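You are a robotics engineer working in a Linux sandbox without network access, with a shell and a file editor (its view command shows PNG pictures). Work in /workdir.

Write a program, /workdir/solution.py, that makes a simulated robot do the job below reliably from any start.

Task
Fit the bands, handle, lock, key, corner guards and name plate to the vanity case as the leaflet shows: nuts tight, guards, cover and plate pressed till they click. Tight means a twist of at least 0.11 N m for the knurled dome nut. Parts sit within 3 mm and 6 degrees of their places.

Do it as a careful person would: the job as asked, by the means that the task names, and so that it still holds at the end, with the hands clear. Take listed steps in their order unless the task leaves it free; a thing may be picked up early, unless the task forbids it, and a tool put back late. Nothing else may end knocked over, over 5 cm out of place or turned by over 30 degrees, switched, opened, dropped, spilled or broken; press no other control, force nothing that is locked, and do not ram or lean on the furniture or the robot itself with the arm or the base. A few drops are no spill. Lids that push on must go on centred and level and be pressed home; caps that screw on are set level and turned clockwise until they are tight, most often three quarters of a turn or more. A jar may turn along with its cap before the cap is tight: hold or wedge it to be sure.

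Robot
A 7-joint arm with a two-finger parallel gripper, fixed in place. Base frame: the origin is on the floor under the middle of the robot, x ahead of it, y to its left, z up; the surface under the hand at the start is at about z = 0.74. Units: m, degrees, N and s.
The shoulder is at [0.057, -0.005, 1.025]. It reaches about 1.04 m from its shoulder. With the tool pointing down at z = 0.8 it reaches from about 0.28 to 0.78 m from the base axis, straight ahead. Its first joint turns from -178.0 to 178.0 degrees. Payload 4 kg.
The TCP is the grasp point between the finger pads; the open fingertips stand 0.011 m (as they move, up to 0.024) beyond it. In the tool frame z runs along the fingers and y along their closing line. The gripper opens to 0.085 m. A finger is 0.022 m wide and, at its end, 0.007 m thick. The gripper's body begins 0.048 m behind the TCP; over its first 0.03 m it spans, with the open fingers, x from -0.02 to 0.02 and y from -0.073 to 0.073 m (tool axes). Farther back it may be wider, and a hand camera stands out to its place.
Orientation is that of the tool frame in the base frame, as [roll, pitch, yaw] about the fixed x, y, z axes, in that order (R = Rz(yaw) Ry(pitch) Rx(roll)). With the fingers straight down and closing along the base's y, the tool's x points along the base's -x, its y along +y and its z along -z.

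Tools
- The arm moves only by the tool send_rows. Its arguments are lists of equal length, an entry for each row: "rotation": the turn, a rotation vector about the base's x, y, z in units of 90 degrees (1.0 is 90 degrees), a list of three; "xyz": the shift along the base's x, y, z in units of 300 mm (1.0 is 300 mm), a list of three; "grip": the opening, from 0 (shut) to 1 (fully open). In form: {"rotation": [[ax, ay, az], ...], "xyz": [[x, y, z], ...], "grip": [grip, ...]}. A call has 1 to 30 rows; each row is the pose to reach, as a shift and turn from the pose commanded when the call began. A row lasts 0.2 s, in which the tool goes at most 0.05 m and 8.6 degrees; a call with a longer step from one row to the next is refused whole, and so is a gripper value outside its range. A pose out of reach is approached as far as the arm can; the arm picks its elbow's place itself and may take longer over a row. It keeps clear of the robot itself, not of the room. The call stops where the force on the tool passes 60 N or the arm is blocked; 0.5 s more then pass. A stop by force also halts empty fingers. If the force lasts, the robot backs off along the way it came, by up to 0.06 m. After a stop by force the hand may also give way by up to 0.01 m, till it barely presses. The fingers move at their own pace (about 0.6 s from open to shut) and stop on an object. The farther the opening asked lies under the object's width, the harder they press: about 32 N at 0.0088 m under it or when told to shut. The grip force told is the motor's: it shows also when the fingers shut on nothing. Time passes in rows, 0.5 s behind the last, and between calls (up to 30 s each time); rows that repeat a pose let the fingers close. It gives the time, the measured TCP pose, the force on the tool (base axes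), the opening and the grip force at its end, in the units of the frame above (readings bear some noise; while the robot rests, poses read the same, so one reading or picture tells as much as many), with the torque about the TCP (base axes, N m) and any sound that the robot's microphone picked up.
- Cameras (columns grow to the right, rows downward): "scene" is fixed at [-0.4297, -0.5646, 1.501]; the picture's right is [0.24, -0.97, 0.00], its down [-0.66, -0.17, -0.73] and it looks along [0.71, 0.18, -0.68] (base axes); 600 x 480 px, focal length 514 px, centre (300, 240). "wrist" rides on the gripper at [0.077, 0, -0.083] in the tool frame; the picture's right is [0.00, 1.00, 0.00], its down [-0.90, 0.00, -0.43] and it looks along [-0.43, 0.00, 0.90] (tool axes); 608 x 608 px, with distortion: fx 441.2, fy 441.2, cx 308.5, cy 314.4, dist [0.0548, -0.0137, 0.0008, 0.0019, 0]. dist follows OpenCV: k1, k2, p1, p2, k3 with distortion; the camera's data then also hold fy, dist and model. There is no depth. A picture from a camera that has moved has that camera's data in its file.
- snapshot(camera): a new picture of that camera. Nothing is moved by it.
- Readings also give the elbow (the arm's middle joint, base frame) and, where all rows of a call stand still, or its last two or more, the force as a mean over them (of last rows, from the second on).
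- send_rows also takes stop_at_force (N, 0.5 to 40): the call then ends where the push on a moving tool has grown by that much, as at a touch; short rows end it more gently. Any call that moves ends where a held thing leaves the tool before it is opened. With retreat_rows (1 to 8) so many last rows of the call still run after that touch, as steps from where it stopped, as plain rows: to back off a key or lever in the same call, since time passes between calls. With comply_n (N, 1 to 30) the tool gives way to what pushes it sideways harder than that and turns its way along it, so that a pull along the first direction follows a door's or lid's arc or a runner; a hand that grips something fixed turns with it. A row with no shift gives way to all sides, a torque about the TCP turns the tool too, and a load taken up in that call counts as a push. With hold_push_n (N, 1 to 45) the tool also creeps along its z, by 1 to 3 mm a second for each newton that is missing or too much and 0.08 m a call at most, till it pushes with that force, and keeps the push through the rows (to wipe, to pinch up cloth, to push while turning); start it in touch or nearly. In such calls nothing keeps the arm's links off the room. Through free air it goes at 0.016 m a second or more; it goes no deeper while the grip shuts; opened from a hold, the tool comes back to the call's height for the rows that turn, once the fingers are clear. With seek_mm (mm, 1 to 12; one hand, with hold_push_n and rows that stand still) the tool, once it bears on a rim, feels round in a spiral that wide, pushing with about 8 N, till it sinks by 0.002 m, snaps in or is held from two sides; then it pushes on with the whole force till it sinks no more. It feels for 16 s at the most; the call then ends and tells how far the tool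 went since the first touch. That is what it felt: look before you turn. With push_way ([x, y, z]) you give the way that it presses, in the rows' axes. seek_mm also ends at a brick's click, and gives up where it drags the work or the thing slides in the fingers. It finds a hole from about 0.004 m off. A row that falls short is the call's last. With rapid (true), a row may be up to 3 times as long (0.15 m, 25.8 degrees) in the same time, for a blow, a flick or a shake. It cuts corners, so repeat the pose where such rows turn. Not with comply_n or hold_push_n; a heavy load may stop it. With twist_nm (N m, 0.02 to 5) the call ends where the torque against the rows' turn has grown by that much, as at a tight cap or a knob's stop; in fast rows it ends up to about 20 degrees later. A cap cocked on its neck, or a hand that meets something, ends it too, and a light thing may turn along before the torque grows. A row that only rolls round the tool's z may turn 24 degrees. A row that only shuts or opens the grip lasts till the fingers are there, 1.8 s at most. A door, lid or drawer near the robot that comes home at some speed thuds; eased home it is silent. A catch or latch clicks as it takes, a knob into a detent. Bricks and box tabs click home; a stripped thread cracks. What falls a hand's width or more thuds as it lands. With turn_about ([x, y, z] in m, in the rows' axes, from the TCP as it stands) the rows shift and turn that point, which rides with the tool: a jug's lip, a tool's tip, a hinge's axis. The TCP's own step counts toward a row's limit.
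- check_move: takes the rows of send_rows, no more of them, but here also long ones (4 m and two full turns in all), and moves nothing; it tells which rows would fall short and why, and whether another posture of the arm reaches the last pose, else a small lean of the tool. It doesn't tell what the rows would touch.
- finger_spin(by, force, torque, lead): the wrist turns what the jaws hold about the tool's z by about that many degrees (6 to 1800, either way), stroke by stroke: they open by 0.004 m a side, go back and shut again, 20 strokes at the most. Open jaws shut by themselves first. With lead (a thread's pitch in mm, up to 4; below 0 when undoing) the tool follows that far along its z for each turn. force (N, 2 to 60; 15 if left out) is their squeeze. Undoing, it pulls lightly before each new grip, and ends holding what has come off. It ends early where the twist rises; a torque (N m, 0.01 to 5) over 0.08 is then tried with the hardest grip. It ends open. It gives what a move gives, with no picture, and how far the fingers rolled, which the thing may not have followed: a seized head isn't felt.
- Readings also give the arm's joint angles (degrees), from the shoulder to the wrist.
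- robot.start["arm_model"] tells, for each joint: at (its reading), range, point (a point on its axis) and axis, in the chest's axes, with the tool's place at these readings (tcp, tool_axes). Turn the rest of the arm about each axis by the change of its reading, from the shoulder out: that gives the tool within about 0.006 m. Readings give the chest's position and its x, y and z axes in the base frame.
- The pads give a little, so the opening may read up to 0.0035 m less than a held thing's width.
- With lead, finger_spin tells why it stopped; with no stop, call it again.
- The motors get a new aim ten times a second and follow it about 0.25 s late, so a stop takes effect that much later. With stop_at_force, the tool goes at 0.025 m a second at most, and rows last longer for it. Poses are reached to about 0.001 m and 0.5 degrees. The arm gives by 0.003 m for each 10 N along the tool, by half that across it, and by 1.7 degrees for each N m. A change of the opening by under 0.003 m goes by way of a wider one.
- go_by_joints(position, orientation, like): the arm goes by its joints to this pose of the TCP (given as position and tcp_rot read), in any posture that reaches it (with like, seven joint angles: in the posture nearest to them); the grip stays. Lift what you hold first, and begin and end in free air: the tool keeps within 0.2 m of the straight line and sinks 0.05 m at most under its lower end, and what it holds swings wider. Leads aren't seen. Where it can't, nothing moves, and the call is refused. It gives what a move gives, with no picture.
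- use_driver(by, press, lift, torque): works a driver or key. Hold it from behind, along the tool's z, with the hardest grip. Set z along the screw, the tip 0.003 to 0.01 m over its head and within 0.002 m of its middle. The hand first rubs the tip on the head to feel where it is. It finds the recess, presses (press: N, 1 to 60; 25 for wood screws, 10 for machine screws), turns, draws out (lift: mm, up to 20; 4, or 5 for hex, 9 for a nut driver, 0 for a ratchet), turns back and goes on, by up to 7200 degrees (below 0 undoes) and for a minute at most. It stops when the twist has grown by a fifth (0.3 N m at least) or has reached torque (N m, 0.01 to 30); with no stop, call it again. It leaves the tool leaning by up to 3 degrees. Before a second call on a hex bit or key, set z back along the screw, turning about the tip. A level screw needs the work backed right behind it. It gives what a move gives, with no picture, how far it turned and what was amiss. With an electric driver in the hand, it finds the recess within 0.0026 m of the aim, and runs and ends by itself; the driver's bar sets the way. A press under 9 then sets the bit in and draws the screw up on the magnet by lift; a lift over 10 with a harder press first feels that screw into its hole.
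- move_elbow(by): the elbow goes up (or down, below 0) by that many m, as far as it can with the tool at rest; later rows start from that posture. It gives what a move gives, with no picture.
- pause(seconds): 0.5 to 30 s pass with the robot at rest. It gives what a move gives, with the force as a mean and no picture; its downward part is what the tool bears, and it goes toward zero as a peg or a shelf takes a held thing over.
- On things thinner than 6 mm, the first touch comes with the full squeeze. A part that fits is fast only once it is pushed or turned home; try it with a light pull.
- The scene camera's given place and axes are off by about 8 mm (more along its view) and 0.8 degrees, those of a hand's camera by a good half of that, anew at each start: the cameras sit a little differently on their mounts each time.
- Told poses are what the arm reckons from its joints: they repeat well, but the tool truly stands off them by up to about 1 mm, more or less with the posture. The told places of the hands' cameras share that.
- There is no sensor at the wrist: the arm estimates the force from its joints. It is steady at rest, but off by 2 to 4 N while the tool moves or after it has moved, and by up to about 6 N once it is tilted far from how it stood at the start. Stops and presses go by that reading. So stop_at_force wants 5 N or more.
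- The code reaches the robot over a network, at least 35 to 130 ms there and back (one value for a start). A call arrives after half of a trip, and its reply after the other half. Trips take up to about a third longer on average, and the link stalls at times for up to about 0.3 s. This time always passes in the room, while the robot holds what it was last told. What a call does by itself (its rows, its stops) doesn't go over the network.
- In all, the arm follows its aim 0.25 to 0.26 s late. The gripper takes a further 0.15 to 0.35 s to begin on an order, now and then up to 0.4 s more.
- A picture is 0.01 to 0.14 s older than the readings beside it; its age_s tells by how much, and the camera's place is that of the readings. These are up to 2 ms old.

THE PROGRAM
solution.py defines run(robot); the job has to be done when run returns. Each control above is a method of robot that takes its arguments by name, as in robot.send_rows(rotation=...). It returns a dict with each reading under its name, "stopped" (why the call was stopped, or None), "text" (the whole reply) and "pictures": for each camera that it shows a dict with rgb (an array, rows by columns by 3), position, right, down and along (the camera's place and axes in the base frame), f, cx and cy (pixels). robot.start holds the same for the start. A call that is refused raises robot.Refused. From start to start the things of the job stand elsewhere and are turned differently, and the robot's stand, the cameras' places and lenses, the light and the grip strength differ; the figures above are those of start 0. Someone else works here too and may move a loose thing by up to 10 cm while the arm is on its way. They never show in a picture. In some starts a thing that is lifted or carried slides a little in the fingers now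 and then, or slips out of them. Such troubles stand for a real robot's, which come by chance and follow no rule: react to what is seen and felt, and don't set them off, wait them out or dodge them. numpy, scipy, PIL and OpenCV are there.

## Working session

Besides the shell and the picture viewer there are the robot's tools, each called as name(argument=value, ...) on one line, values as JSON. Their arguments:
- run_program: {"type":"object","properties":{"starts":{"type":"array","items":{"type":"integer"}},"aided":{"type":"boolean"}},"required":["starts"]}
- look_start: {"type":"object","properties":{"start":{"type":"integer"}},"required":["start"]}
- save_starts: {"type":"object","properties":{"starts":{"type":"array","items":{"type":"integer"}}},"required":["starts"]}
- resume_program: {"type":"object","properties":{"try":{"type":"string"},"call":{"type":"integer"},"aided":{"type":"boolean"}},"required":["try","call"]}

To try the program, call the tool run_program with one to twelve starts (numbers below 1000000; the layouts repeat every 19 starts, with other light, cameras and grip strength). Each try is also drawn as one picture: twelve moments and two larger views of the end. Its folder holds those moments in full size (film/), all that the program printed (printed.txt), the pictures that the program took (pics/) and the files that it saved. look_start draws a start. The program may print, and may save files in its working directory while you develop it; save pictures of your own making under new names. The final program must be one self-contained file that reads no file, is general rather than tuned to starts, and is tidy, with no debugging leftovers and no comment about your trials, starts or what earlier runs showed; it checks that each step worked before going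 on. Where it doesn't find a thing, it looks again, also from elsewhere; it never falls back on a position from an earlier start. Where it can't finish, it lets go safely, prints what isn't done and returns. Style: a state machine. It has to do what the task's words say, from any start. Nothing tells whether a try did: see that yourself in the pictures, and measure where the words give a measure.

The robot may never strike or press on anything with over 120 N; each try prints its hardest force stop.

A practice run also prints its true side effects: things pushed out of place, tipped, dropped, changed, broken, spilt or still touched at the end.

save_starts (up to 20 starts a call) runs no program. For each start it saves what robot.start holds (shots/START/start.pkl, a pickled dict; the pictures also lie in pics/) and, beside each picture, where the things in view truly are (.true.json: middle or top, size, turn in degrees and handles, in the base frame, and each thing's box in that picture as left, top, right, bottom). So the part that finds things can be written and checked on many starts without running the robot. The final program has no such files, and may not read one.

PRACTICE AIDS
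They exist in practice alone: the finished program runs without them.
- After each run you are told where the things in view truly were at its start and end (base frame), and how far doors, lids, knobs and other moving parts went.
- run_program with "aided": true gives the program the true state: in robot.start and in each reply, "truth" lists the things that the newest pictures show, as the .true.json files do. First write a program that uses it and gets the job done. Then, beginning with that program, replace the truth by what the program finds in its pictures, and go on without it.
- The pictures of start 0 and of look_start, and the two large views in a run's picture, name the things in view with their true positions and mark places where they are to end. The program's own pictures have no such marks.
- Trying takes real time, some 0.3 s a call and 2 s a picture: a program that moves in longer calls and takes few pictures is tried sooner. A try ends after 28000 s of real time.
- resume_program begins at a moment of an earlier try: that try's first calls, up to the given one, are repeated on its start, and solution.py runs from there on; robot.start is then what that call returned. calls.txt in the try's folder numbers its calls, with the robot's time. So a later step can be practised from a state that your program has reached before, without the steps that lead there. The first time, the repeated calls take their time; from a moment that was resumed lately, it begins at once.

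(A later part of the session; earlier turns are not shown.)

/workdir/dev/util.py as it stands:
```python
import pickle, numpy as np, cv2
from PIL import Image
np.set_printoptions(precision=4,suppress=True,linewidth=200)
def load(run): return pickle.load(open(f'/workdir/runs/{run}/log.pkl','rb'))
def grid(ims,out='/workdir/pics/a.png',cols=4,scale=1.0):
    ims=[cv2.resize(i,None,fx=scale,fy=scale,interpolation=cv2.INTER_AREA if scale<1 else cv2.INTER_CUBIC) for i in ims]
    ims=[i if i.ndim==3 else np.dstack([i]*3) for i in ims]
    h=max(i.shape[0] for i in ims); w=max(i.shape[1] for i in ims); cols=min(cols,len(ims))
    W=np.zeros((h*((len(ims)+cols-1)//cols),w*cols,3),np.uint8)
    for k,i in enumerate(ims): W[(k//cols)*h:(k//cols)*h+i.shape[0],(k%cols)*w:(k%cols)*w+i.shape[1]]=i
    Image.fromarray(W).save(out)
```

```bash
cd /workdir && cat src/d_view.py
```

```text
# ---------------------------------------------------------------- pictures

FAINT_EDGE = 4.0
DIRECTIONS = 12


def remembering(count):
    """Keep the last few results of a function of big arrays, which are told apart by their identity."""
    def decorate(function):
        kept = {}

        def call(*arguments):
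            key = tuple(map(id, arguments))
            kept[key] = kept.pop(key, None) or (function(*arguments), arguments)
            if len(kept) > count:
                del kept[next(iter(kept))]
            return kept[key][0]
        return call
    return decorate


@remembering(6)
def colours(rgb):
    """A picture in Lab, smoothed and scaled for finding edges."""
    lab = cv2.cvtColor(rgb.astype(np.float32) / 255, cv2.COLOR_RGB2Lab)
    return np.dstack([cv2.GaussianBlur(lab[..., 0], (0, 0), 0.7),
                      cv2.GaussianBlur(lab[..., 1:], (0, 0), 0.9) * np.float32([1.7, 1])])


@remembering(3)
def edge_maps(rgb, mask, slack):
    """For each of several directions, how near every pixel is to an edge within the mask that faces that way."""
    gx = cv2.Sobel(colours(rgb), cv2.CV_32F, 1, 0, scale=0.25)
    gy = cv2.Sobel(colours(rgb), cv2.CV_32F, 0, 1, scale=0.25)
    xx, yy, xy = (cv2.GaussianBlur(sum(cv2.split(a * b)), (0, 0), 0.8) for a, b in ((gx, gx), (gy, gy), (gx, gy)))
    power = np.hypot(xx - yy, 2 * xy)
    clear = mask * power / (power + FAINT_EDGE ** 2)
    facing = np.arctan2(2 * xy, xx - yy)
    disc = cv2.getStructuringElement(cv2.MORPH_ELLIPSE, (2 * (slack // 2) + 1,) * 2)
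    maps = np.empty((DIRECTIONS, *mask.shape), np.uint8)
    for k in range(DIRECTIONS):
        agree = np.maximum(np.cos(facing - 2 * np.pi * k / DIRECTIONS), 0) ** 3
        maps[k] = 255 * cv2.GaussianBlur(cv2.dilate(clear * agree, disc), (0, 0), slack / 2)
    return maps


class View:
    """One picture with the pose of its camera."""

    def __init__(self, picture):
        axes = np.c_[picture["right"], picture["down"], picture["along"]]
        self.camera = pose(Rotation.from_matrix(axes).as_matrix(), picture["position"])
        self.tool, self.fingers = None, []
        self.focal = np.array([picture["f"], picture.get("fy", picture["f"])])
        self.centre = np.array([picture["cx"], picture["cy"]]) - 0.5
        self.lens = np.array(picture.get("dist", np.zeros(5)), float)
        self.rgb = np.ascontiguousarray(picture["rgb"], np.uint8)
        self.whole = np.pad(np.ones(np.subtract(self.rgb.shape[:2], (8, 6)), np.uint8), ((5, 3), (3, 3)))
        self.open = self.whole.copy()
        self.screens = []
        self.cast, self._materials = np.zeros(2), {}

    @property
    def eye(self):
        return self.camera[:3, 3]

    def pixels(self, points):
        """Where points given in the camera's frame show."""
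        xy = np.clip(points[..., :2] / np.maximum(points[..., 2:], 1e-3), -1.5, 1.5)
        x, y = xy[..., 0], xy[..., 1]
        k1, k2, p1, p2, k3 = self.lens
        r = x * x + y * y
        scale = 1 + r * (k1 + r * (k2 + r * k3))
        return np.stack([x * scale + 2 * p1 * x * y + p2 * (r + 2 * x * x),
                         y * scale + p1 * (r + 2 * y * y) + 2 * p2 * x * y], -1) * self.focal + self.centre

    def project(self, points):
        return self.pixels(apply(inv(self.camera), points))

    def rays(self, pixels):
        flat = (np.asarray(pixels, float).reshape(-1, 1, 2) - self.centre) / self.focal
        xy = cv2.undistortPoints(flat, np.eye(3), self.lens).reshape(-1, 2)
        rays = unit(np.c_[xy, np.ones(len(xy))]) @ self.camera[:3, :3].T
        return rays.reshape(*np.shape(pixels)[:-1], 3)

    def on_level(self, pixels, z):
        rays = self.rays(pixels)
        return self.eye + rays * (z - self.eye[2]) / np.minimum(rays[..., 2:], -1e-3)

    def cover_of(self, solids):
        """The mask of the pixels that convex solids cover."""
        mask = np.zeros_like(self.whole)
        for corners in solids:
            cv2.fillConvexPoly(mask, cv2.convexHull(np.round(self.project(corners)).astype(np.int32)), 1)
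        return mask

    def blank(self, solids):
        self.open = self.open & (1 - cv2.dilate(self.cover_of(solids), np.ones((9, 9), np.uint8)))

    def screened(self, screens):
        """The same picture, in which these solids hide what is behind them."""
        view = copy.copy(self)
        view.screens = screens
        return view

    def among_fingers(self, screens):
        """The same picture, for a thing in the hand."""
        view = self.screened(screens + [planes_of(corners) for corners in self.fingers])
        view.open = self.whole
        return view

    def traced(self, mask):
        """The same picture, with no edges but those of a mask."""
        view = copy.copy(self)
        view.rgb = np.dstack([cv2.GaussianBlur(np.uint8(80 + 88 * mask), (0, 0), 0.7)] * 3)
        return view

    def tints(self):
        """For each pixel the logarithms of red over green, of green over blue, and of green."""
        red, green, blue = cv2.split(np.log(cv2.GaussianBlur(self.rgb.astype(np.float32), (0, 0), 0.8) + 8))
        return np.array([red - green - self.cast[0], green - blue - self.cast[1], green], np.float32)

    def balance(self, cast):
        self.cast, self._materials = cast, {}

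    def material(self, name):
        """The mask of the pixels that have the colour of a material."""
        if not self._materials:
            red, yellow, light = self.tints()
            warm = (red > 0.08) & (yellow > 0.25) & (yellow - red < 0.4) & (red - yellow < 0.1)
            green = np.uint8((red < -0.09) & (yellow > 0.07) & (yellow < 0.4) & (light > 3.6))
            _, labels, stats, _ = cv2.connectedComponentsWithStats(green)
            expanse = cv2.dilate(green & (stats[labels, 4] > 0.03 * green.size), np.ones((5, 5), np.uint8))
            brass = yellow - np.maximum(red, 0) > 0.42
            pale = (red < 0.14) & (yellow < 0.28) & (yellow > 0) & (light > 4.3) & (expanse == 0)
            masks = dict(
                table=green & (red > -0.3) & (light > 4.2), red=np.uint8(red - yellow > 0.27), wood=np.uint8(warm),
                paper=np.uint8((np.abs(red) < 0.08) & (np.abs(yellow - 0.07) < 0.09) & (light > 4.7)),
                print=cv2.morphologyEx(np.uint8(red > -0.09), cv2.MORPH_CLOSE, np.ones((7, 7))),
                brass=self._patches(brass), label=self._patches((yellow - np.maximum(red, 0) > 0.33) | pale | (light > 5.45)),
                leather=self._patches(warm & (red > 0.28)),
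                dark=self._patches((yellow < 0.04) & (red < 0.08) & (light < 4.9)),
                steel=self._patches(pale))
            self._materials.update({key: np.packbits(mask) for key, mask in masks.items()})
        return np.unpackbits(self._materials[name], count=self.open.size).reshape(self.open.shape)

    def _patches(self, mask):
        """The mask with its specks left out and its holes filled."""
        mask = cv2.morphologyEx(np.uint8(mask), cv2.MORPH_CLOSE, np.ones((3, 3))) & self.open
        outlines, _ = cv2.findContours(mask, cv2.RETR_EXTERNAL, cv2.CHAIN_APPROX_SIMPLE)
        small = [line for line in outlines if cv2.contourArea(line) < 0.06 * mask.size]
        return cv2.morphologyEx(cv2.drawContours(mask, small, -1, 1, -1), cv2.MORPH_OPEN, np.ones((5, 5)))

    def shows(self, pixels, mask=None):
        rows, columns = self.open.shape
        u = np.clip(np.round(pixels[..., 0]).astype(int), 0, columns - 1)
        v = np.clip(np.round(pixels[..., 1]).astype(int), 0, rows - 1)
        return (self.open if mask is None else mask)[v, u] > 0

    def outline(self, shape, T):
        """The edge samples of a thing at T that show: indices, pixels, normals, weights (px)."""
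        seen, weight = shape.edges_from(apply(inv(T), self.eye))
        points = apply(T, shape.point[seen])
        pixels = self.project(points)
        along = self.project(points + shape.along[seen] @ T[:3, :3].T) - pixels
        keep = self.shows(pixels)
        for planes in self.screens:
            keep &= ~shadowed(planes, points, self.eye, 0.0)
        weight = weight * np.linalg.norm(along, axis=1)
        return seen[keep], pixels[keep], unit(along[keep, ::-1] * (1, -1)), weight[keep]

    def edges_near(self, pixels, normals, bright, reach):
        """For each sample the likeliest edge across it: its offset (px) and how clear it is (0 to 1)."""
        step = 0.5 if reach < 6 else 1.0
        lag = round(1 / step)
        offsets = np.arange(-reach - 3, reach + 3.01, step)
        grid = pixels[:, None] + offsets[:, None] * normals[:, None]
        sideways = (normals[:, ::-1] * (1, -1))[:, None]
        profile = sum(cv2.remap(colours(self.rgb), (grid + k * sideways).astype(np.float32), None, cv2.INTER_CUBIC,
                                borderMode=cv2.BORDER_REPLICATE) for k in (-1.5, 0, 1.5)) / 3
        strength = np.linalg.norm(np.roll(profile, -lag, 1) - np.roll(profile, lag, 1), axis=2)
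        pale = profile[..., 0] - 0.3 * profile[..., 1]
        flanks = np.roll(pale, 3 * lag, 1), np.roll(pale, -3 * lag, 1)
        ridge = (pale - sum(flanks) / 2) * (pale > np.maximum(*flanks) + 0.5)
        strength = np.where(bright[:, None], np.maximum(2 * ridge, 0), strength)
        before, after = np.roll(strength, 1, 1), np.roll(strength, -1, 1)
        clear = strength ** 2 / (strength ** 2 + FAINT_EDGE ** 2)
        peak = (strength >= before) & (strength > after) & (np.abs(offsets) <= reach)
        liking = peak * clear * strength ** 0.25 * np.exp(-(offsets / reach) ** 2)
        pick = np.arange(len(pixels)), liking.argmax(axis=1)
        bend = np.minimum(before[pick] + after[pick] - 2 * strength[pick], -1e-6)
        between_steps = np.clip((before[pick] - after[pick]) / (2 * bend), -0.5, 0.5)
        return offsets[pick[1]] + step * between_steps, clear[pick] * peak[pick]


# ---------------------------------------------------------------- fitting shapes to pictures

@dataclass
class Fit:
    pose: np.ndarray
    score: float = 0.0      # the share of the outline that lies on edges
    length: float = 0.0     # the length of outline that shows (px)


def leeway(across, up, tilt, spin):
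    """How far a pose may be off: mm across and up, degrees of tilt and of spin."""
    return np.r_[across * MM, across * MM, up * MM, np.radians([tilt, tilt, spin])]


def agreement(shape, views, T, within=1.2, stress=(1, 1)):
    """The share of the outline of a thing at T that lies on edges, and that outline's length.

    stress is how much the edges count that face along the picture's rows and along its columns.
    """
    on_edge = length = 0.0
    for view in views:
        seen, pixels, normals, weight = view.outline(shape, T)
        if len(seen):
            offset, clear = view.edges_near(pixels, normals, shape.bright[seen], 3)
            weight = weight * np.linalg.norm(normals * stress, axis=1)
            on_edge += np.sum(weight * clear * np.exp(-0.5 * (offset / within) ** 2))
            length += weight.sum()
    return on_edge / max(length, 1.0), length


def nearness(shape, view, T):
    """A rough measure of how near the outline of a thing at T is to edges that run its way."""
    _, pixels, normals, weight = view.outline(shape, T)
    u, v = np.round(pixels).astype(int).T
    ways = np.round(np.arctan2(normals[:, 1], normals[:, 0]) / np.pi * DIRECTIONS).astype(int) % DIRECTIONS
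    return weight @ edge_maps(view.rgb, view.open, 7)[ways, v, u] / (weight.sum() + 30)


def fit(shape, views, guess, sigma, reaches=(8, 5, 3, 2), axes=None, start=None):
    """Slide a thing from a guessed pose until its outline lies on the edges in the pictures.

    sigma is the leeway of the guess, taken in the frame axes (at first the base's, through the thing).
    """
    axes = shift(*apply(guess, shape.middle)) if axes is None else axes
    local = inv(axes) @ guess
    step = np.zeros(6)
    if start is not None:
        away = inv(axes) @ start @ inv(local)
        step = np.r_[away[:3, 3], rotvec(away)]
    prior = np.diag(1 / np.square(sigma))
    for reach in reaches:
        here = axes @ nudge(step)
        nearby = [axes @ nudge(step + d) for d in np.eye(6) * 1e-5]
        rows = []
        for view in views:
            seen, pixels, normals, weight = view.outline(shape, here @ local)
            if len(seen) < 4:
                continue
            offset, clear = view.edges_near(pixels, normals, shape.bright[seen], reach)
            points = apply(local, shape.point[seen])
            slopes = np.einsum("kij,ij->ik", view.project(np.array([apply(T, points) for T in nearby])) - pixels, normals)
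            rows.append(np.c_[slopes / 1e-5, offset, weight * clear])
        if not rows:
            break
        table = np.vstack(rows)
        slopes, offset, weight = table[:, :6], table[:, 6], table[:, 7] * EDGE_WORTH
        change = np.zeros(6)
        for scale in (1.0, 0.6, 0.4, 0.3, 0.3):
            trust = weight / (1 + ((offset - slopes @ change) / (scale * reach)) ** 2) ** 1.5
            normal_matrix = slopes.T @ (slopes * trust[:, None]) + prior
            change = np.linalg.solve(normal_matrix, slopes.T @ (trust * offset) - prior @ step)
        step = step + change
    T = axes @ nudge(step) @ local
    return Fit(T, *agreement(shape, views, T))


EDGE_WORTH = 0.5


def search(shape, view, guesses, radius, slack=3, count=3):
    """Shift each guessed pose sideways by up to radius (m); give the few that lie best on edges."""
    maps = edge_maps(view.rgb, view.open, slack)
    found = []
    for T in guesses:
        seen, pixels, normals, weight = view.outline(shape, T)
        if len(seen) < 8:
            continue
        middle = apply(T, shape.middle)
        span = int(radius * view.focal[0] / np.linalg.norm(middle - view.eye)) + 1
        even = np.searchsorted(np.cumsum(weight), (np.arange(90) + 0.5) / 90 * weight.sum())
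        ways = np.round(np.arctan2(normals[even, 1], normals[even, 0]) / np.pi * DIRECTIONS).astype(int)
        total = np.zeros((2 * span + 1, 2 * span + 1), np.uint16)
        for (u, v), way in zip((np.round(pixels[even]).astype(int) - span).tolist(), (ways % DIRECTIONS).tolist()):
            patch = maps[way, max(v, 0):v + 2 * span + 1, max(u, 0):u + 2 * span + 1]
            top, left = max(-v, 0), max(-u, 0)
            total[top:top + patch.shape[0], left:left + patch.shape[1]] += patch
        _, best, _, place = cv2.minMaxLoc(total)
        there = view.on_level(view.project(middle) + place - span, middle[2])
        found.append((best / 90 / 255, moved(T, there - middle)))
    chosen = []
    for score, T in sorted(found, key=lambda item: -item[0]):
        if all(d > 0.3 * shape.radius or a > 20 for d, a in (gap(T, other.pose) for other in chosen)):
            chosen.append(Fit(T, score))
        if len(chosen) == count:
            break
    return chosen
```

```bash
cd /workdir; ls; ls dev; ls tries 2>/dev/null | tail -15; cat dev/replay.py dev/resume.py dev/sum.sh dev/L.sh dev/t24.py dev/x_lock.py
```

```text
__pycache__
dev
pics
py
runs
shots
solution.py
src
src_020
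src_021
start0
L.sh
arm0.py
base0.py
build.sh
cal006.pkl
crops.py
e1.py
e2.py
e3.py
hooks.py
lib.py
mont.py
replay.py
resume.py
sh2.py
shots.py
sub.py
sum.sh
t1.py
t10.py
t11.py
t12.py
t13.py
t14.py
t15.py
t16.py
t17.py
t18.py
t19.py
t2.py
t20.py
t21.py
t22.py
t23.py
t24.py
t25.py
t26.py
t27.py
t28.py
t29.py
t3.py
t30.py
t4.py
t5.py
t6.py
t7.py
t8.py
t9.py
util.py
x1.py
x_lock.py
x_noguards.py
"replay(run, upto) -> Job after the recorded calls; pictures come from the run's pics/"
from lib import *
import lib, sys
class End(BaseException): pass
def calls_of(run):
    C=pickle.load(open(f'/workdir/runs/{run}/calls.pkl','rb')); files=[f for f in sorted(glob.glob(f'/workdir/runs/{run}/pics/*.png'),key=lambda f:int(os.path.basename(f).split('_')[0])) if '/000_' not in f]
    for c,f in zip([c for c in C if c[0]=='snapshot'],files): c[2]['file']=f
    return C
def withpic(c):
    r=dict(c[2]); cam=c[1]['camera']; r['pictures']={cam:dict(r['pictures'][cam],rgb=np.array(Image.open(r['file']).convert('RGB')))}; return r
class Fake:
    class Refused(Exception): pass
    def __init__(s,run,upto=10**9): s.C=calls_of(run); s.start=s.C[0][2]; s.i=0; s.n=0; s.upto=upto
    def __getattr__(s,name):
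        def call(**kw):
            s.i+=1
            if s.i>=len(s.C) or s.n>=s.upto: raise End()
            c=s.C[s.i]
            if c[0]!=name: print('diverged at',s.n,name,c[0]); raise End()
            if isinstance(c[2],str): raise s.Refused(c[2])
            s.n+=1; lib._LOG['n']=s.n
            return withpic(c) if name=='snapshot' else c[2]
        return call
class Unp(pickle.Unpickler):
    def persistent_load(s,k): return None if k=='-' else eval(k,vars(lib))
def state(run,n):
    "the job as it stood at the last change of state at or before call n; job.V(k) is the view taken as call k"
    import io
    S=[x for x in pickle.load(open(f'/workdir/runs/{run}/states.pkl','rb')) if x[0]<=n][-1]; d=Unp(io.BytesIO(S[2])).load(); memo={}
    def build(x):
        if id(x) in memo: return memo[id(x)]
        if isinstance(x,dict) and '__c' in x:
            o=memo[id(x)]=object.__new__(getattr(lib,x['__c'])); o.__dict__.update({k:build(v) for k,v in x.items() if k!='__c'}); return o
        if isinstance(x,(list,tuple)): o=memo[id(x)]=type(x)(map(build,x)); return o
        return x
    job=build(d); C=[c for c in calls_of(run) if not isinstance(c[2],str)]
    def V(k):
        class R:
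            start=[c[2] for c in C[:k] if 'position' in c[2]][-1]
            def snapshot(s,camera): return withpic(C[k])
        a=Arm(R()); a.camera_error=job.arm.camera_error; v=a.look(); v.balance(job.cast); return v
    job.V=V; job.C=C; job.shots=[k for k,c in enumerate(C) if c[0]=='snapshot' and c[1]['camera']=='wrist']; job.at=S[:2]; lib._LOG['print']=True
    return job
"resume.py run call extra.py : solution.py that restores the job state and runs experiment(job) of extra.py"
import pickle,sys,base64,zlib,os
run,n,extra=sys.argv[1],int(sys.argv[2]),sys.argv[3]
S=[x for x in pickle.load(open(f'/workdir/runs/{run}/states.pkl','rb')) if x[0]<=n][-1]; print('state',S[:2])
open('/tmp/extra.py','w').write('_STATE=%r\n'%base64.b64encode(zlib.compress(S[2])).decode()+'''
def _restore(robot):
    import io, base64, zlib
    class U(pickle.Unpickler):
        def persistent_load(s, k): return None if k == "-" else eval(k)
    d = U(io.BytesIO(zlib.decompress(base64.b64decode(_STATE)))).load(); memo = {}
    def build(x):
        if id(x) in memo: return memo[id(x)]
        if isinstance(x, dict) and "__c" in x:
            o = memo[id(x)] = Job(robot) if x["__c"] == "Job" else Arm(robot) if x["__c"] == "Arm" else Table(np.eye(4)) if x["__c"] == "Table" else object.__new__(globals()[x["__c"]])
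            o.__dict__.update({k: build(v) for k, v in x.items() if k != "__c"}); return o
        if isinstance(x, (list, tuple)): o = memo[id(x)] = type(x)(map(build, x)); return o
        return x
    job = build(d); job.views = []; a = job.arm; a.robot = robot; a.note(robot.start); return job
def run(robot):
    _LOG["f"] = open("log.txt", "w"); spy = _Spy(robot)
    try: experiment(_restore(spy))
    except Exception: dbg(traceback.format_exc()); print(traceback.format_exc()[-400:])
    pickle.dump(spy.calls, open("calls.pkl", "wb")); pickle.dump(_LOG.get("ims", []), open("shots.pkl", "wb")); pickle.dump(_LOG.get("states", []), open("states.pkl", "wb"))
'''+open(extra).read())
os.system('/workdir/dev/build.sh dev /tmp/extra.py')
#!/bin/bash
# sum.sh RUN [pattern]
for d in /workdir/runs/$1_start*; do echo "--- $(basename $d) $(tail -1 $d/log.txt)"; grep -E "${2:-SETBACK|SLID|SOUGHT|PUSHED|PRESSED|Trace|Error|thud|crack|REFUSED}" $d/log.txt | sed -e 's/   \. .*heard=/heard=/' | cut -c1-${3:-130}; done
#!/bin/bash
awk -v a=$2 -v b=$3 '$1+0>=a && $1+0<=b' /workdir/runs/$1/log.txt | grep -vE "${4:-^$}" | sed -e 's/the force on the tool changed.*aske[d]*/touch/' -e "s/'stop_at_force': /saf /" -e "s/, 'push_way': \[0, 0, -1\]//" -e 's/send_rows/rows/' -e 's/ Mz [-0-9.]*//' | cut -c1-${5:-190}
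from replay import *
import time
def plan(job,part,verbose=True):
    table=job.table; room=table.room(part); case=table.case.pose
    seats=[(T,0.) for k,p in job.todo if k is part.kind for T in k.twins(case@p)]
    t=time.time(); d=best_grasp(part.kind,[(part.pose,0)],seats,room,()); t1=time.time()
    dbg(' at',part.pose,'up',lean(part.pose[2,:3]),heading(part.pose[2,:3]),'direct',d.cost,d.tool,d.goal,'%.1fs'%(t1-t))
    if d.cost<4: return d,None
    g=interim_grasp(part.kind,part.pose,table.free_spots(part),seats,room,())
    if g: dbg(' interim',g.cost,'w',float(g.pinch.width),'c',float(g.pinch.cost),'open',g.opening,'lean',lean(-(g.start@g.tool)[:3,2]),lean(-(g.goal@g.tool)[:3,2]),'goal',g.goal,heading(g.goal[2,:3]),'%.1fs'%(time.time()-t1))
    else: print(' NONE %.1fs'%(time.time()-t1))
    return d,g
if __name__=='__main__':
  for a in sys.argv[1:]:
    run,n=a.split(':'); job=state('020_start'+run if len(run)<3 else run,int(n)); print(a,job.part.kind.name); plan(job,job.part)
_init = Job.__init__
def _new(self, robot):
    _init(self, robot); self.todo = self.todo[-4:]
Job.__init__ = _new
```

```bash
cd /workdir && ls runs/021_start12 runs/021_start12/film; cat dev/sub.py; cat dev/lib.py; cat dev/sh2.py; dev/sum.sh 021 | cut -c1-150 | head -120
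```

```text
runs/021_start12:
calls.pkl
calls.txt
film
film.png
log.txt
pics
printed.txt
shots.pkl
solution.py
states.pkl

runs/021_start12/film:
00_0s.png
01_21s.png
02_48s.png
03_104s.png
04_131s.png
05_157s.png
06_203s.png
07_250s.png
08_310s.png
09_385s.png
10_457s.png
11_556s.png
def sub(f,a,b,n=1):
    f='/workdir/src/'+f if '/' not in f else f
    s=open(f).read(); assert s.count(a)>=1,(f,a); open(f,'w').write(s.replace(a,b) if n==0 else s.replace(a,b,n))
def between(f,a,b,new):
    "replace from the start of a up to (not including) b"
    f='/workdir/src/'+f if '/' not in f else f
    s=open(f).read(); i=s.index(a); j=s.index(b,i+1) if b else len(s); open(f,'w').write(s[:i]+new+s[j:])
import glob,os
from util import *
for f in sorted(glob.glob('/workdir/src/*.py'))+['/workdir/dev/hooks.py']: exec(compile(open(f).read(),f,'exec'))
def draw(view,items,scale=4,pad=12,size=None,match=False,box_=None):
    "items: list of (shape,T)"
    outs=[view.outline(s,T) for s,T in items]
    px=np.vstack([o[1] for o in outs]+[view.project(apply(items[0][1],items[0][0].middle))[None]])
    lo=px.min(0)-pad; hi=px.max(0)+pad; c=(lo+hi)/2; r=(hi-lo).max()/2
    if box_: c=np.array(box_[:2],float); r=box_[2]
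    if size: scale=size/(2*r)
    n=int(round(2*r*scale)); M=np.array([[scale,0,n/2-c[0]*scale],[0,scale,n/2-c[1]*scale]])
    im=cv2.warpAffine(view.rgb,M,(n,n),flags=cv2.INTER_CUBIC)
    cols=[(0,255,255),(255,0,255),(0,0,255),(255,255,255)]
    for k,((s,T),(seen,p,nr,w)) in enumerate(zip(items,outs)):
        for q in p@M[:,:2].T+M[:,2]: cv2.circle(im,(int(q[0]*16),int(q[1]*16)),14,cols[k%4],-1,cv2.LINE_AA,4)
    return im
def ps(T):
    return '[%.1f %.1f %.1f] yaw %.1f tilt %.1f'%(*(T[:3,3]*1000),heading(T[:3,0]),lean(T[:3,2]))
def label(im,t):
    im=im.copy(); cv2.putText(im,t,(3,14),cv2.FONT_HERSHEY_SIMPLEX,0.45,(0,0,0),3,cv2.LINE_AA); cv2.putText(im,t,(3,14),cv2.FONT_HERSHEY_SIMPLEX,0.45,(255,255,255),1,cv2.LINE_AA); return im
def tune(make,par,obs,free=None,rounds=4,sig=leeway(.5,.5,.1,.1),reach=3,psig=leeway(5,5,10,10)):
    "obs: list of [views,T]; joint fit of shape parameters, poses and small per-view offsets"
    from scipy.spatial import cKDTree
    par=dict(par); free=list(free or par); nv=sum(len(o[0]) for o in obs); n=len(free)+6*len(obs)+6*nv
    dv=np.zeros((nv,6)); dp=np.zeros((len(obs),6))
    for it in range(rounds):
        sh=make(**par); alts=[make(**{**par,k:par[k]+0.2}) for k in free]; J=[];r=[];W=[]; iv=0
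        for io,(views,T0) in enumerate(obs):
            A=shift(*T0[:3,3])
            for v in views:
                f=lambda d: A@nudge(dv[iv]+dp[io]+d)@inv(A)@T0
                T=f(np.zeros(6)); seen,p,nr,w=v.outline(sh,T)
                if len(seen)>3:
                    off,cl=v.edges_near(p,nr,sh.bright[seen],reach if it<rounds-2 else 2); Jv=np.zeros((len(p),n))
                    for k,a in enumerate(alts):
                        s2,p2,n2,_=v.outline(a,T); dd,j=cKDTree(np.c_[a.point[s2],np.abs(unit(a.along[s2]))*0.003]).query(np.c_[sh.point[seen],np.abs(unit(sh.along[seen]))*0.003])
                        dot=np.sum(n2[j]*nr,1); Jv[:,k]=np.where((abs(dot)>0.95)&(dd<sh.spacing*.8),np.sum((p2[j]-p)*n2[j],1)*np.sign(dot)/0.2,0)
                    Jp=np.transpose([np.sum((v.project(apply(f(d),sh.point[seen]))-p)*nr,1)/1e-5 for d in np.eye(6)*1e-5])
                    o=len(free)+6*io; Jv[:,o:o+6]=Jp; o=len(free)+6*len(obs)+6*iv; Jv[:,o:o+6]=Jp
                    J.append(Jv); r.append(off); W.append(w*cl*.5)
                iv+=1
        J=np.vstack(J); r=np.concatenate(r); W=np.concatenate(W)
        P=1/np.r_[np.ones(len(free))*1.0,np.tile(psig,len(obs)),np.tile(sig,nv)]**2; cur=np.r_[np.zeros(len(free)),dp.ravel(),dv.ravel()]; x=np.zeros(n)
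        for sc in (2,1.2,.8,.7):
            w=W/(1+((r-J@x)/sc)**2)**1.5; H=J.T@(J*w[:,None])+np.diag(P); x=np.linalg.solve(H,J.T@(w*r)-P*cur)
        for k,f_ in enumerate(free): par[f_]+=x[k]
        dp+=x[len(free):len(free)+6*len(obs)].reshape(-1,6); dv+=x[len(free)+6*len(obs):].reshape(-1,6)
    sd=np.sqrt(np.diag(np.linalg.inv(H)))
    print(', '.join('%s=%.2f(%.2f)'%(k,par[k],sd[i]) for i,k in enumerate(free)),'| med res %.2f'%np.median(abs(r-J@x)))
    out=[];iv=0
    for io,(views,T0) in enumerate(obs):
        A=shift(*T0[:3,3])
        for v in views: out.append((v,A@nudge(dv[iv]+dp[io])@inv(A)@T0)); iv+=1
    return par,out
def reading_pose(r): return pose(Rotation.from_euler('xyz',r['tcp_rot'],degrees=True).as_matrix(),r['position'])
def cam_pose(p): return pose(Rotation.from_matrix(np.c_[p['right'],p['down'],p['along']]).as_matrix(),p['position'])
import inspect
def defaults(f): return {k:v.default for k,v in inspect.signature(f).parameters.items()}
"sh2.py scale run:tag:a:b ..."
from util import *
import sys
k=float(sys.argv[1]); ims=[]
for a in sys.argv[2:]:
    r,tag,lo,hi=a.split(':'); r=r.replace('/','_start')
    ims+=[cv2.imdecode(i,1) for n,t,i in pickle.load(open(f'runs/{r}/shots.pkl','rb')) if int(lo)<=n<=int(hi) and (t in tag.split(',') or tag=='all')]
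grid(ims,cols=int(1550/500/k),scale=k)
--- 021_start10 333 545s cpu 101.660 mem (253 1820)
95 186s    REFUSED go_by_joints it found no way there; nothing moved
154 288s SETBACK SET_ASIDE corner guard the part has slipped out of the fingers
287 484s SETBACK PLAN handle there is no way to take the handle
292 490s SETBACK PLAN handle there is no way to take the handle
297 497s SETBACK PLAN handle there is no way to take the handle
302 503s SETBACK PLAN handle there is no way to take the handle
307 510s SETBACK PLAN handle there is no way to take the handle
312 517s SETBACK PLAN handle there is no way to take the handle
317 523s SETBACK PLAN handle there is no way to take the handle
322 530s SETBACK PLAN handle there is no way to take the handle
327 536s SETBACK PLAN handle there is no way to take the handle
332 543s SETBACK PLAN handle there is no way to take the handle
--- 021_start11 731 1508s cpu 103.685 mem (261 2508)
246 412s SOUGHT handle [-1.22 -1.71 -1.00 | 0.4 0.4 0.4] 0 
671 1416s SOUGHT lock cover [-0.20 -0.33 0.96 | -0.2 0.3 -0.3] 0 stopped in row 4: it sank and bears again, or is held from two si
674 1418s PUSHED 10 1.210 0
676 1420s PUSHED 18 1.210 0
--- 021_start12 352 556s cpu 85.026 mem (254 1640)
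45 108s SETBACK PICK corner guard the fingers have met something
208 368s SETBACK ALIGN band the part has slipped out of the fingers
228 395s SETBACK PICK band the fingers have missed the band
244 415s SETBACK PICK band the fingers have missed the band
261 441s SETBACK PICK band the fingers have missed the band
277 460s SETBACK PICK band the fingers have missed the band
290 477s SETBACK PICK band the fingers have met something
303 495s SETBACK PICK band the fingers have met something
319 515s SETBACK PICK band the fingers have missed the band
335 535s SETBACK PICK band the fingers have missed the band
351 555s SETBACK PICK band the fingers have missed the band
--- 021_start13 879 1791s cpu 126.254 mem (253 3090)
58 125s PUSHED 10 1.038 0
60 127s PUSHED 18 0.122 1
167 305s SETBACK PICK corner guard the fingers have missed the corner guard
260 447s SLID saddle
643 1338s SETBACK PICK nut the fingers have met something
656 1355s SETBACK PICK nut the fingers have met something
803 1676s PUSHED 10 -0.348 0
805 1678s PUSHED 18 -0.548 1
--- 021_start14 872 1822s cpu 150.610 mem (245 3256)
97 208s SETBACK PICK corner guard the corner guard is not in the fingers
99 210s SETBACK SEARCH corner guard the part has slipped out of the fingers
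154 325s SETBACK PICK corner guard the corner guard has been moved
341 627s SOUGHT handle [-2.49 -1.82 0.46 | 0.5 0.3 -0.4] 0 
351 638s SETBACK VERIFY handle the handle does not sit in its place
807 1722s PUSHED 10 -1.002 1
835 1770s SOUGHT lock cover [-0.09 0.92 -1.74 | 0.5 0.2 0.3] 1 stopped in row 4: it sank and bears again, or is held from two side
--- 021_start15 767 1620s cpu 106.728 mem (257 1949)
--- 021_start16 716 1557s cpu 100.406 mem (253 2876)
253 454s SOUGHT handle [1.42 -1.39 0.61 | 0.3 -1.0 -0.2] 0 
680 1505s SOUGHT lock cover [-0.32 -1.07 -1.65 | -0.9 -0.0 -0.5] 1 stopped in row 4: it sank and bears again, or is held from two 
704 1542s SOUGHT key [-0.63 -0.44 -0.16 | -0.0 0.2 -0.0] 0 stopped in row 4: it sank and bears again, or is held from two sides; t
--- 021_start18 330 505s cpu 55.428 mem (253 1426)
84 187s PUSHED 10 -1.045 1
131 260s SETBACK SEARCH corner guard a corner guard is not to be seen
153 286s SETBACK SEARCH corner guard a corner guard is not to be seen
175 314s SETBACK SEARCH corner guard a corner guard is not to be seen
197 340s SETBACK SEARCH corner guard a corner guard is not to be seen
219 368s SETBACK SEARCH corner guard a corner guard is not to be seen
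241 395s SETBACK SEARCH corner guard a corner guard is not to be seen
263 422s SETBACK SEARCH corner guard a corner guard is not to be seen
285 450s SETBACK SEARCH corner guard a corner guard is not to be seen
307 477s SETBACK SEARCH corner guard a corner guard is not to be seen
329 504s SETBACK SEARCH corner guard a corner guard is not to be seen
--- 021_start5 833 1741s cpu 104.083 mem (256 2689)
267 474s SLID handle
433 807s heard=thud
433 807s SETBACK ALIGN nut the part has slipped out of the fingers
678 1461s SLID lock barrel
749 1571s SOUGHT lock cover [0.01 -0.71 -1.28 | -0.3 -0.1 0.1] 1 stopped in row 4: it sank and bears again, or is held from two si
768 1601s SLID key
770 1602s SLID key
770 1602s SETBACK ALIGN key the key cannot be fitted as it is held
774 1608s SETBACK ALIGN key the key cannot be fitted as it is held
780 1623s SETBACK SET_ASIDE key there is nothing to set the part down on
787 1640s SETBACK SET_ASIDE key there is nothing to set the part down on
794 1656s SETBACK SET_ASIDE key there is nothing to set the part down on
801 1672s SETBACK SET_ASIDE key there is nothing to set the part down on
808 1688s SETBACK SET_ASIDE key there is nothing to set the part down on
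815 1704s SETBACK SET_ASIDE key there is nothing to set the part down on
822 1720s SETBACK SET_ASIDE key there is nothing to set the part down on
829 1736s SETBACK SET_ASIDE key there is nothing to set the part down on
--- 021_start6 953 1887s cpu 143.604 mem (253 3429)
313 548s SOUGHT handle [-1.22 -0.86 -2.97 | -0.2 0.8 0.7] 0 
338 585s SLID bridge
364 623s SLID bridge
685 1390s SETBACK PICK nut the part has slipped out of the fingers
839 1707s SOUGHT lock cover [0.17 0.15 -1.09 | 0.3 -0.1 -0.1] 1 stopped in row 4: it sank and bears again, or is held from two sid
871 1754s SETBACK VERIFY key the key does not sit in its place
886 1773s SLID key
891 1788s SOUGHT key [-4.35 -0.47 2.60 | -0.0 1.4 0.1] 0 stopped in row 4: it sank and bears again, or is held from two sides; the
900 1802s SETBACK VERIFY key the key does not sit in its place
905 1810s SETBACK PLAN key there is no way to take the key
922 1835s SLID key
927 1848s SOUGHT key [3.43 0.53 -1.07 | -0.6 -1.3 -0.8] 0 stopped in row 4: it sank and bears again, or is held from two sides; th
--- 021_start7 803 1660s cpu 112.346 mem (256 2313)
762 1600s SOUGHT lock cover [0.04 0.98 -1.86 | 0.3 0.1 -0.2] 1 stopped in row 4: it sank and bears again, or is held from two side
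--- 021_start8 778 1614s cpu 116.271 mem (257 2141)
343 568s SETBACK PICK nut the nut has been moved
592 1238s SETBACK INSPECT nut the nut is not where it was
741 1559s SOUGHT lock cover [0.19 -0.47 -0.99 | -0.4 -0.2 0.0] 1 stopped in row 4: it sank and bears again, or is held from two si
```

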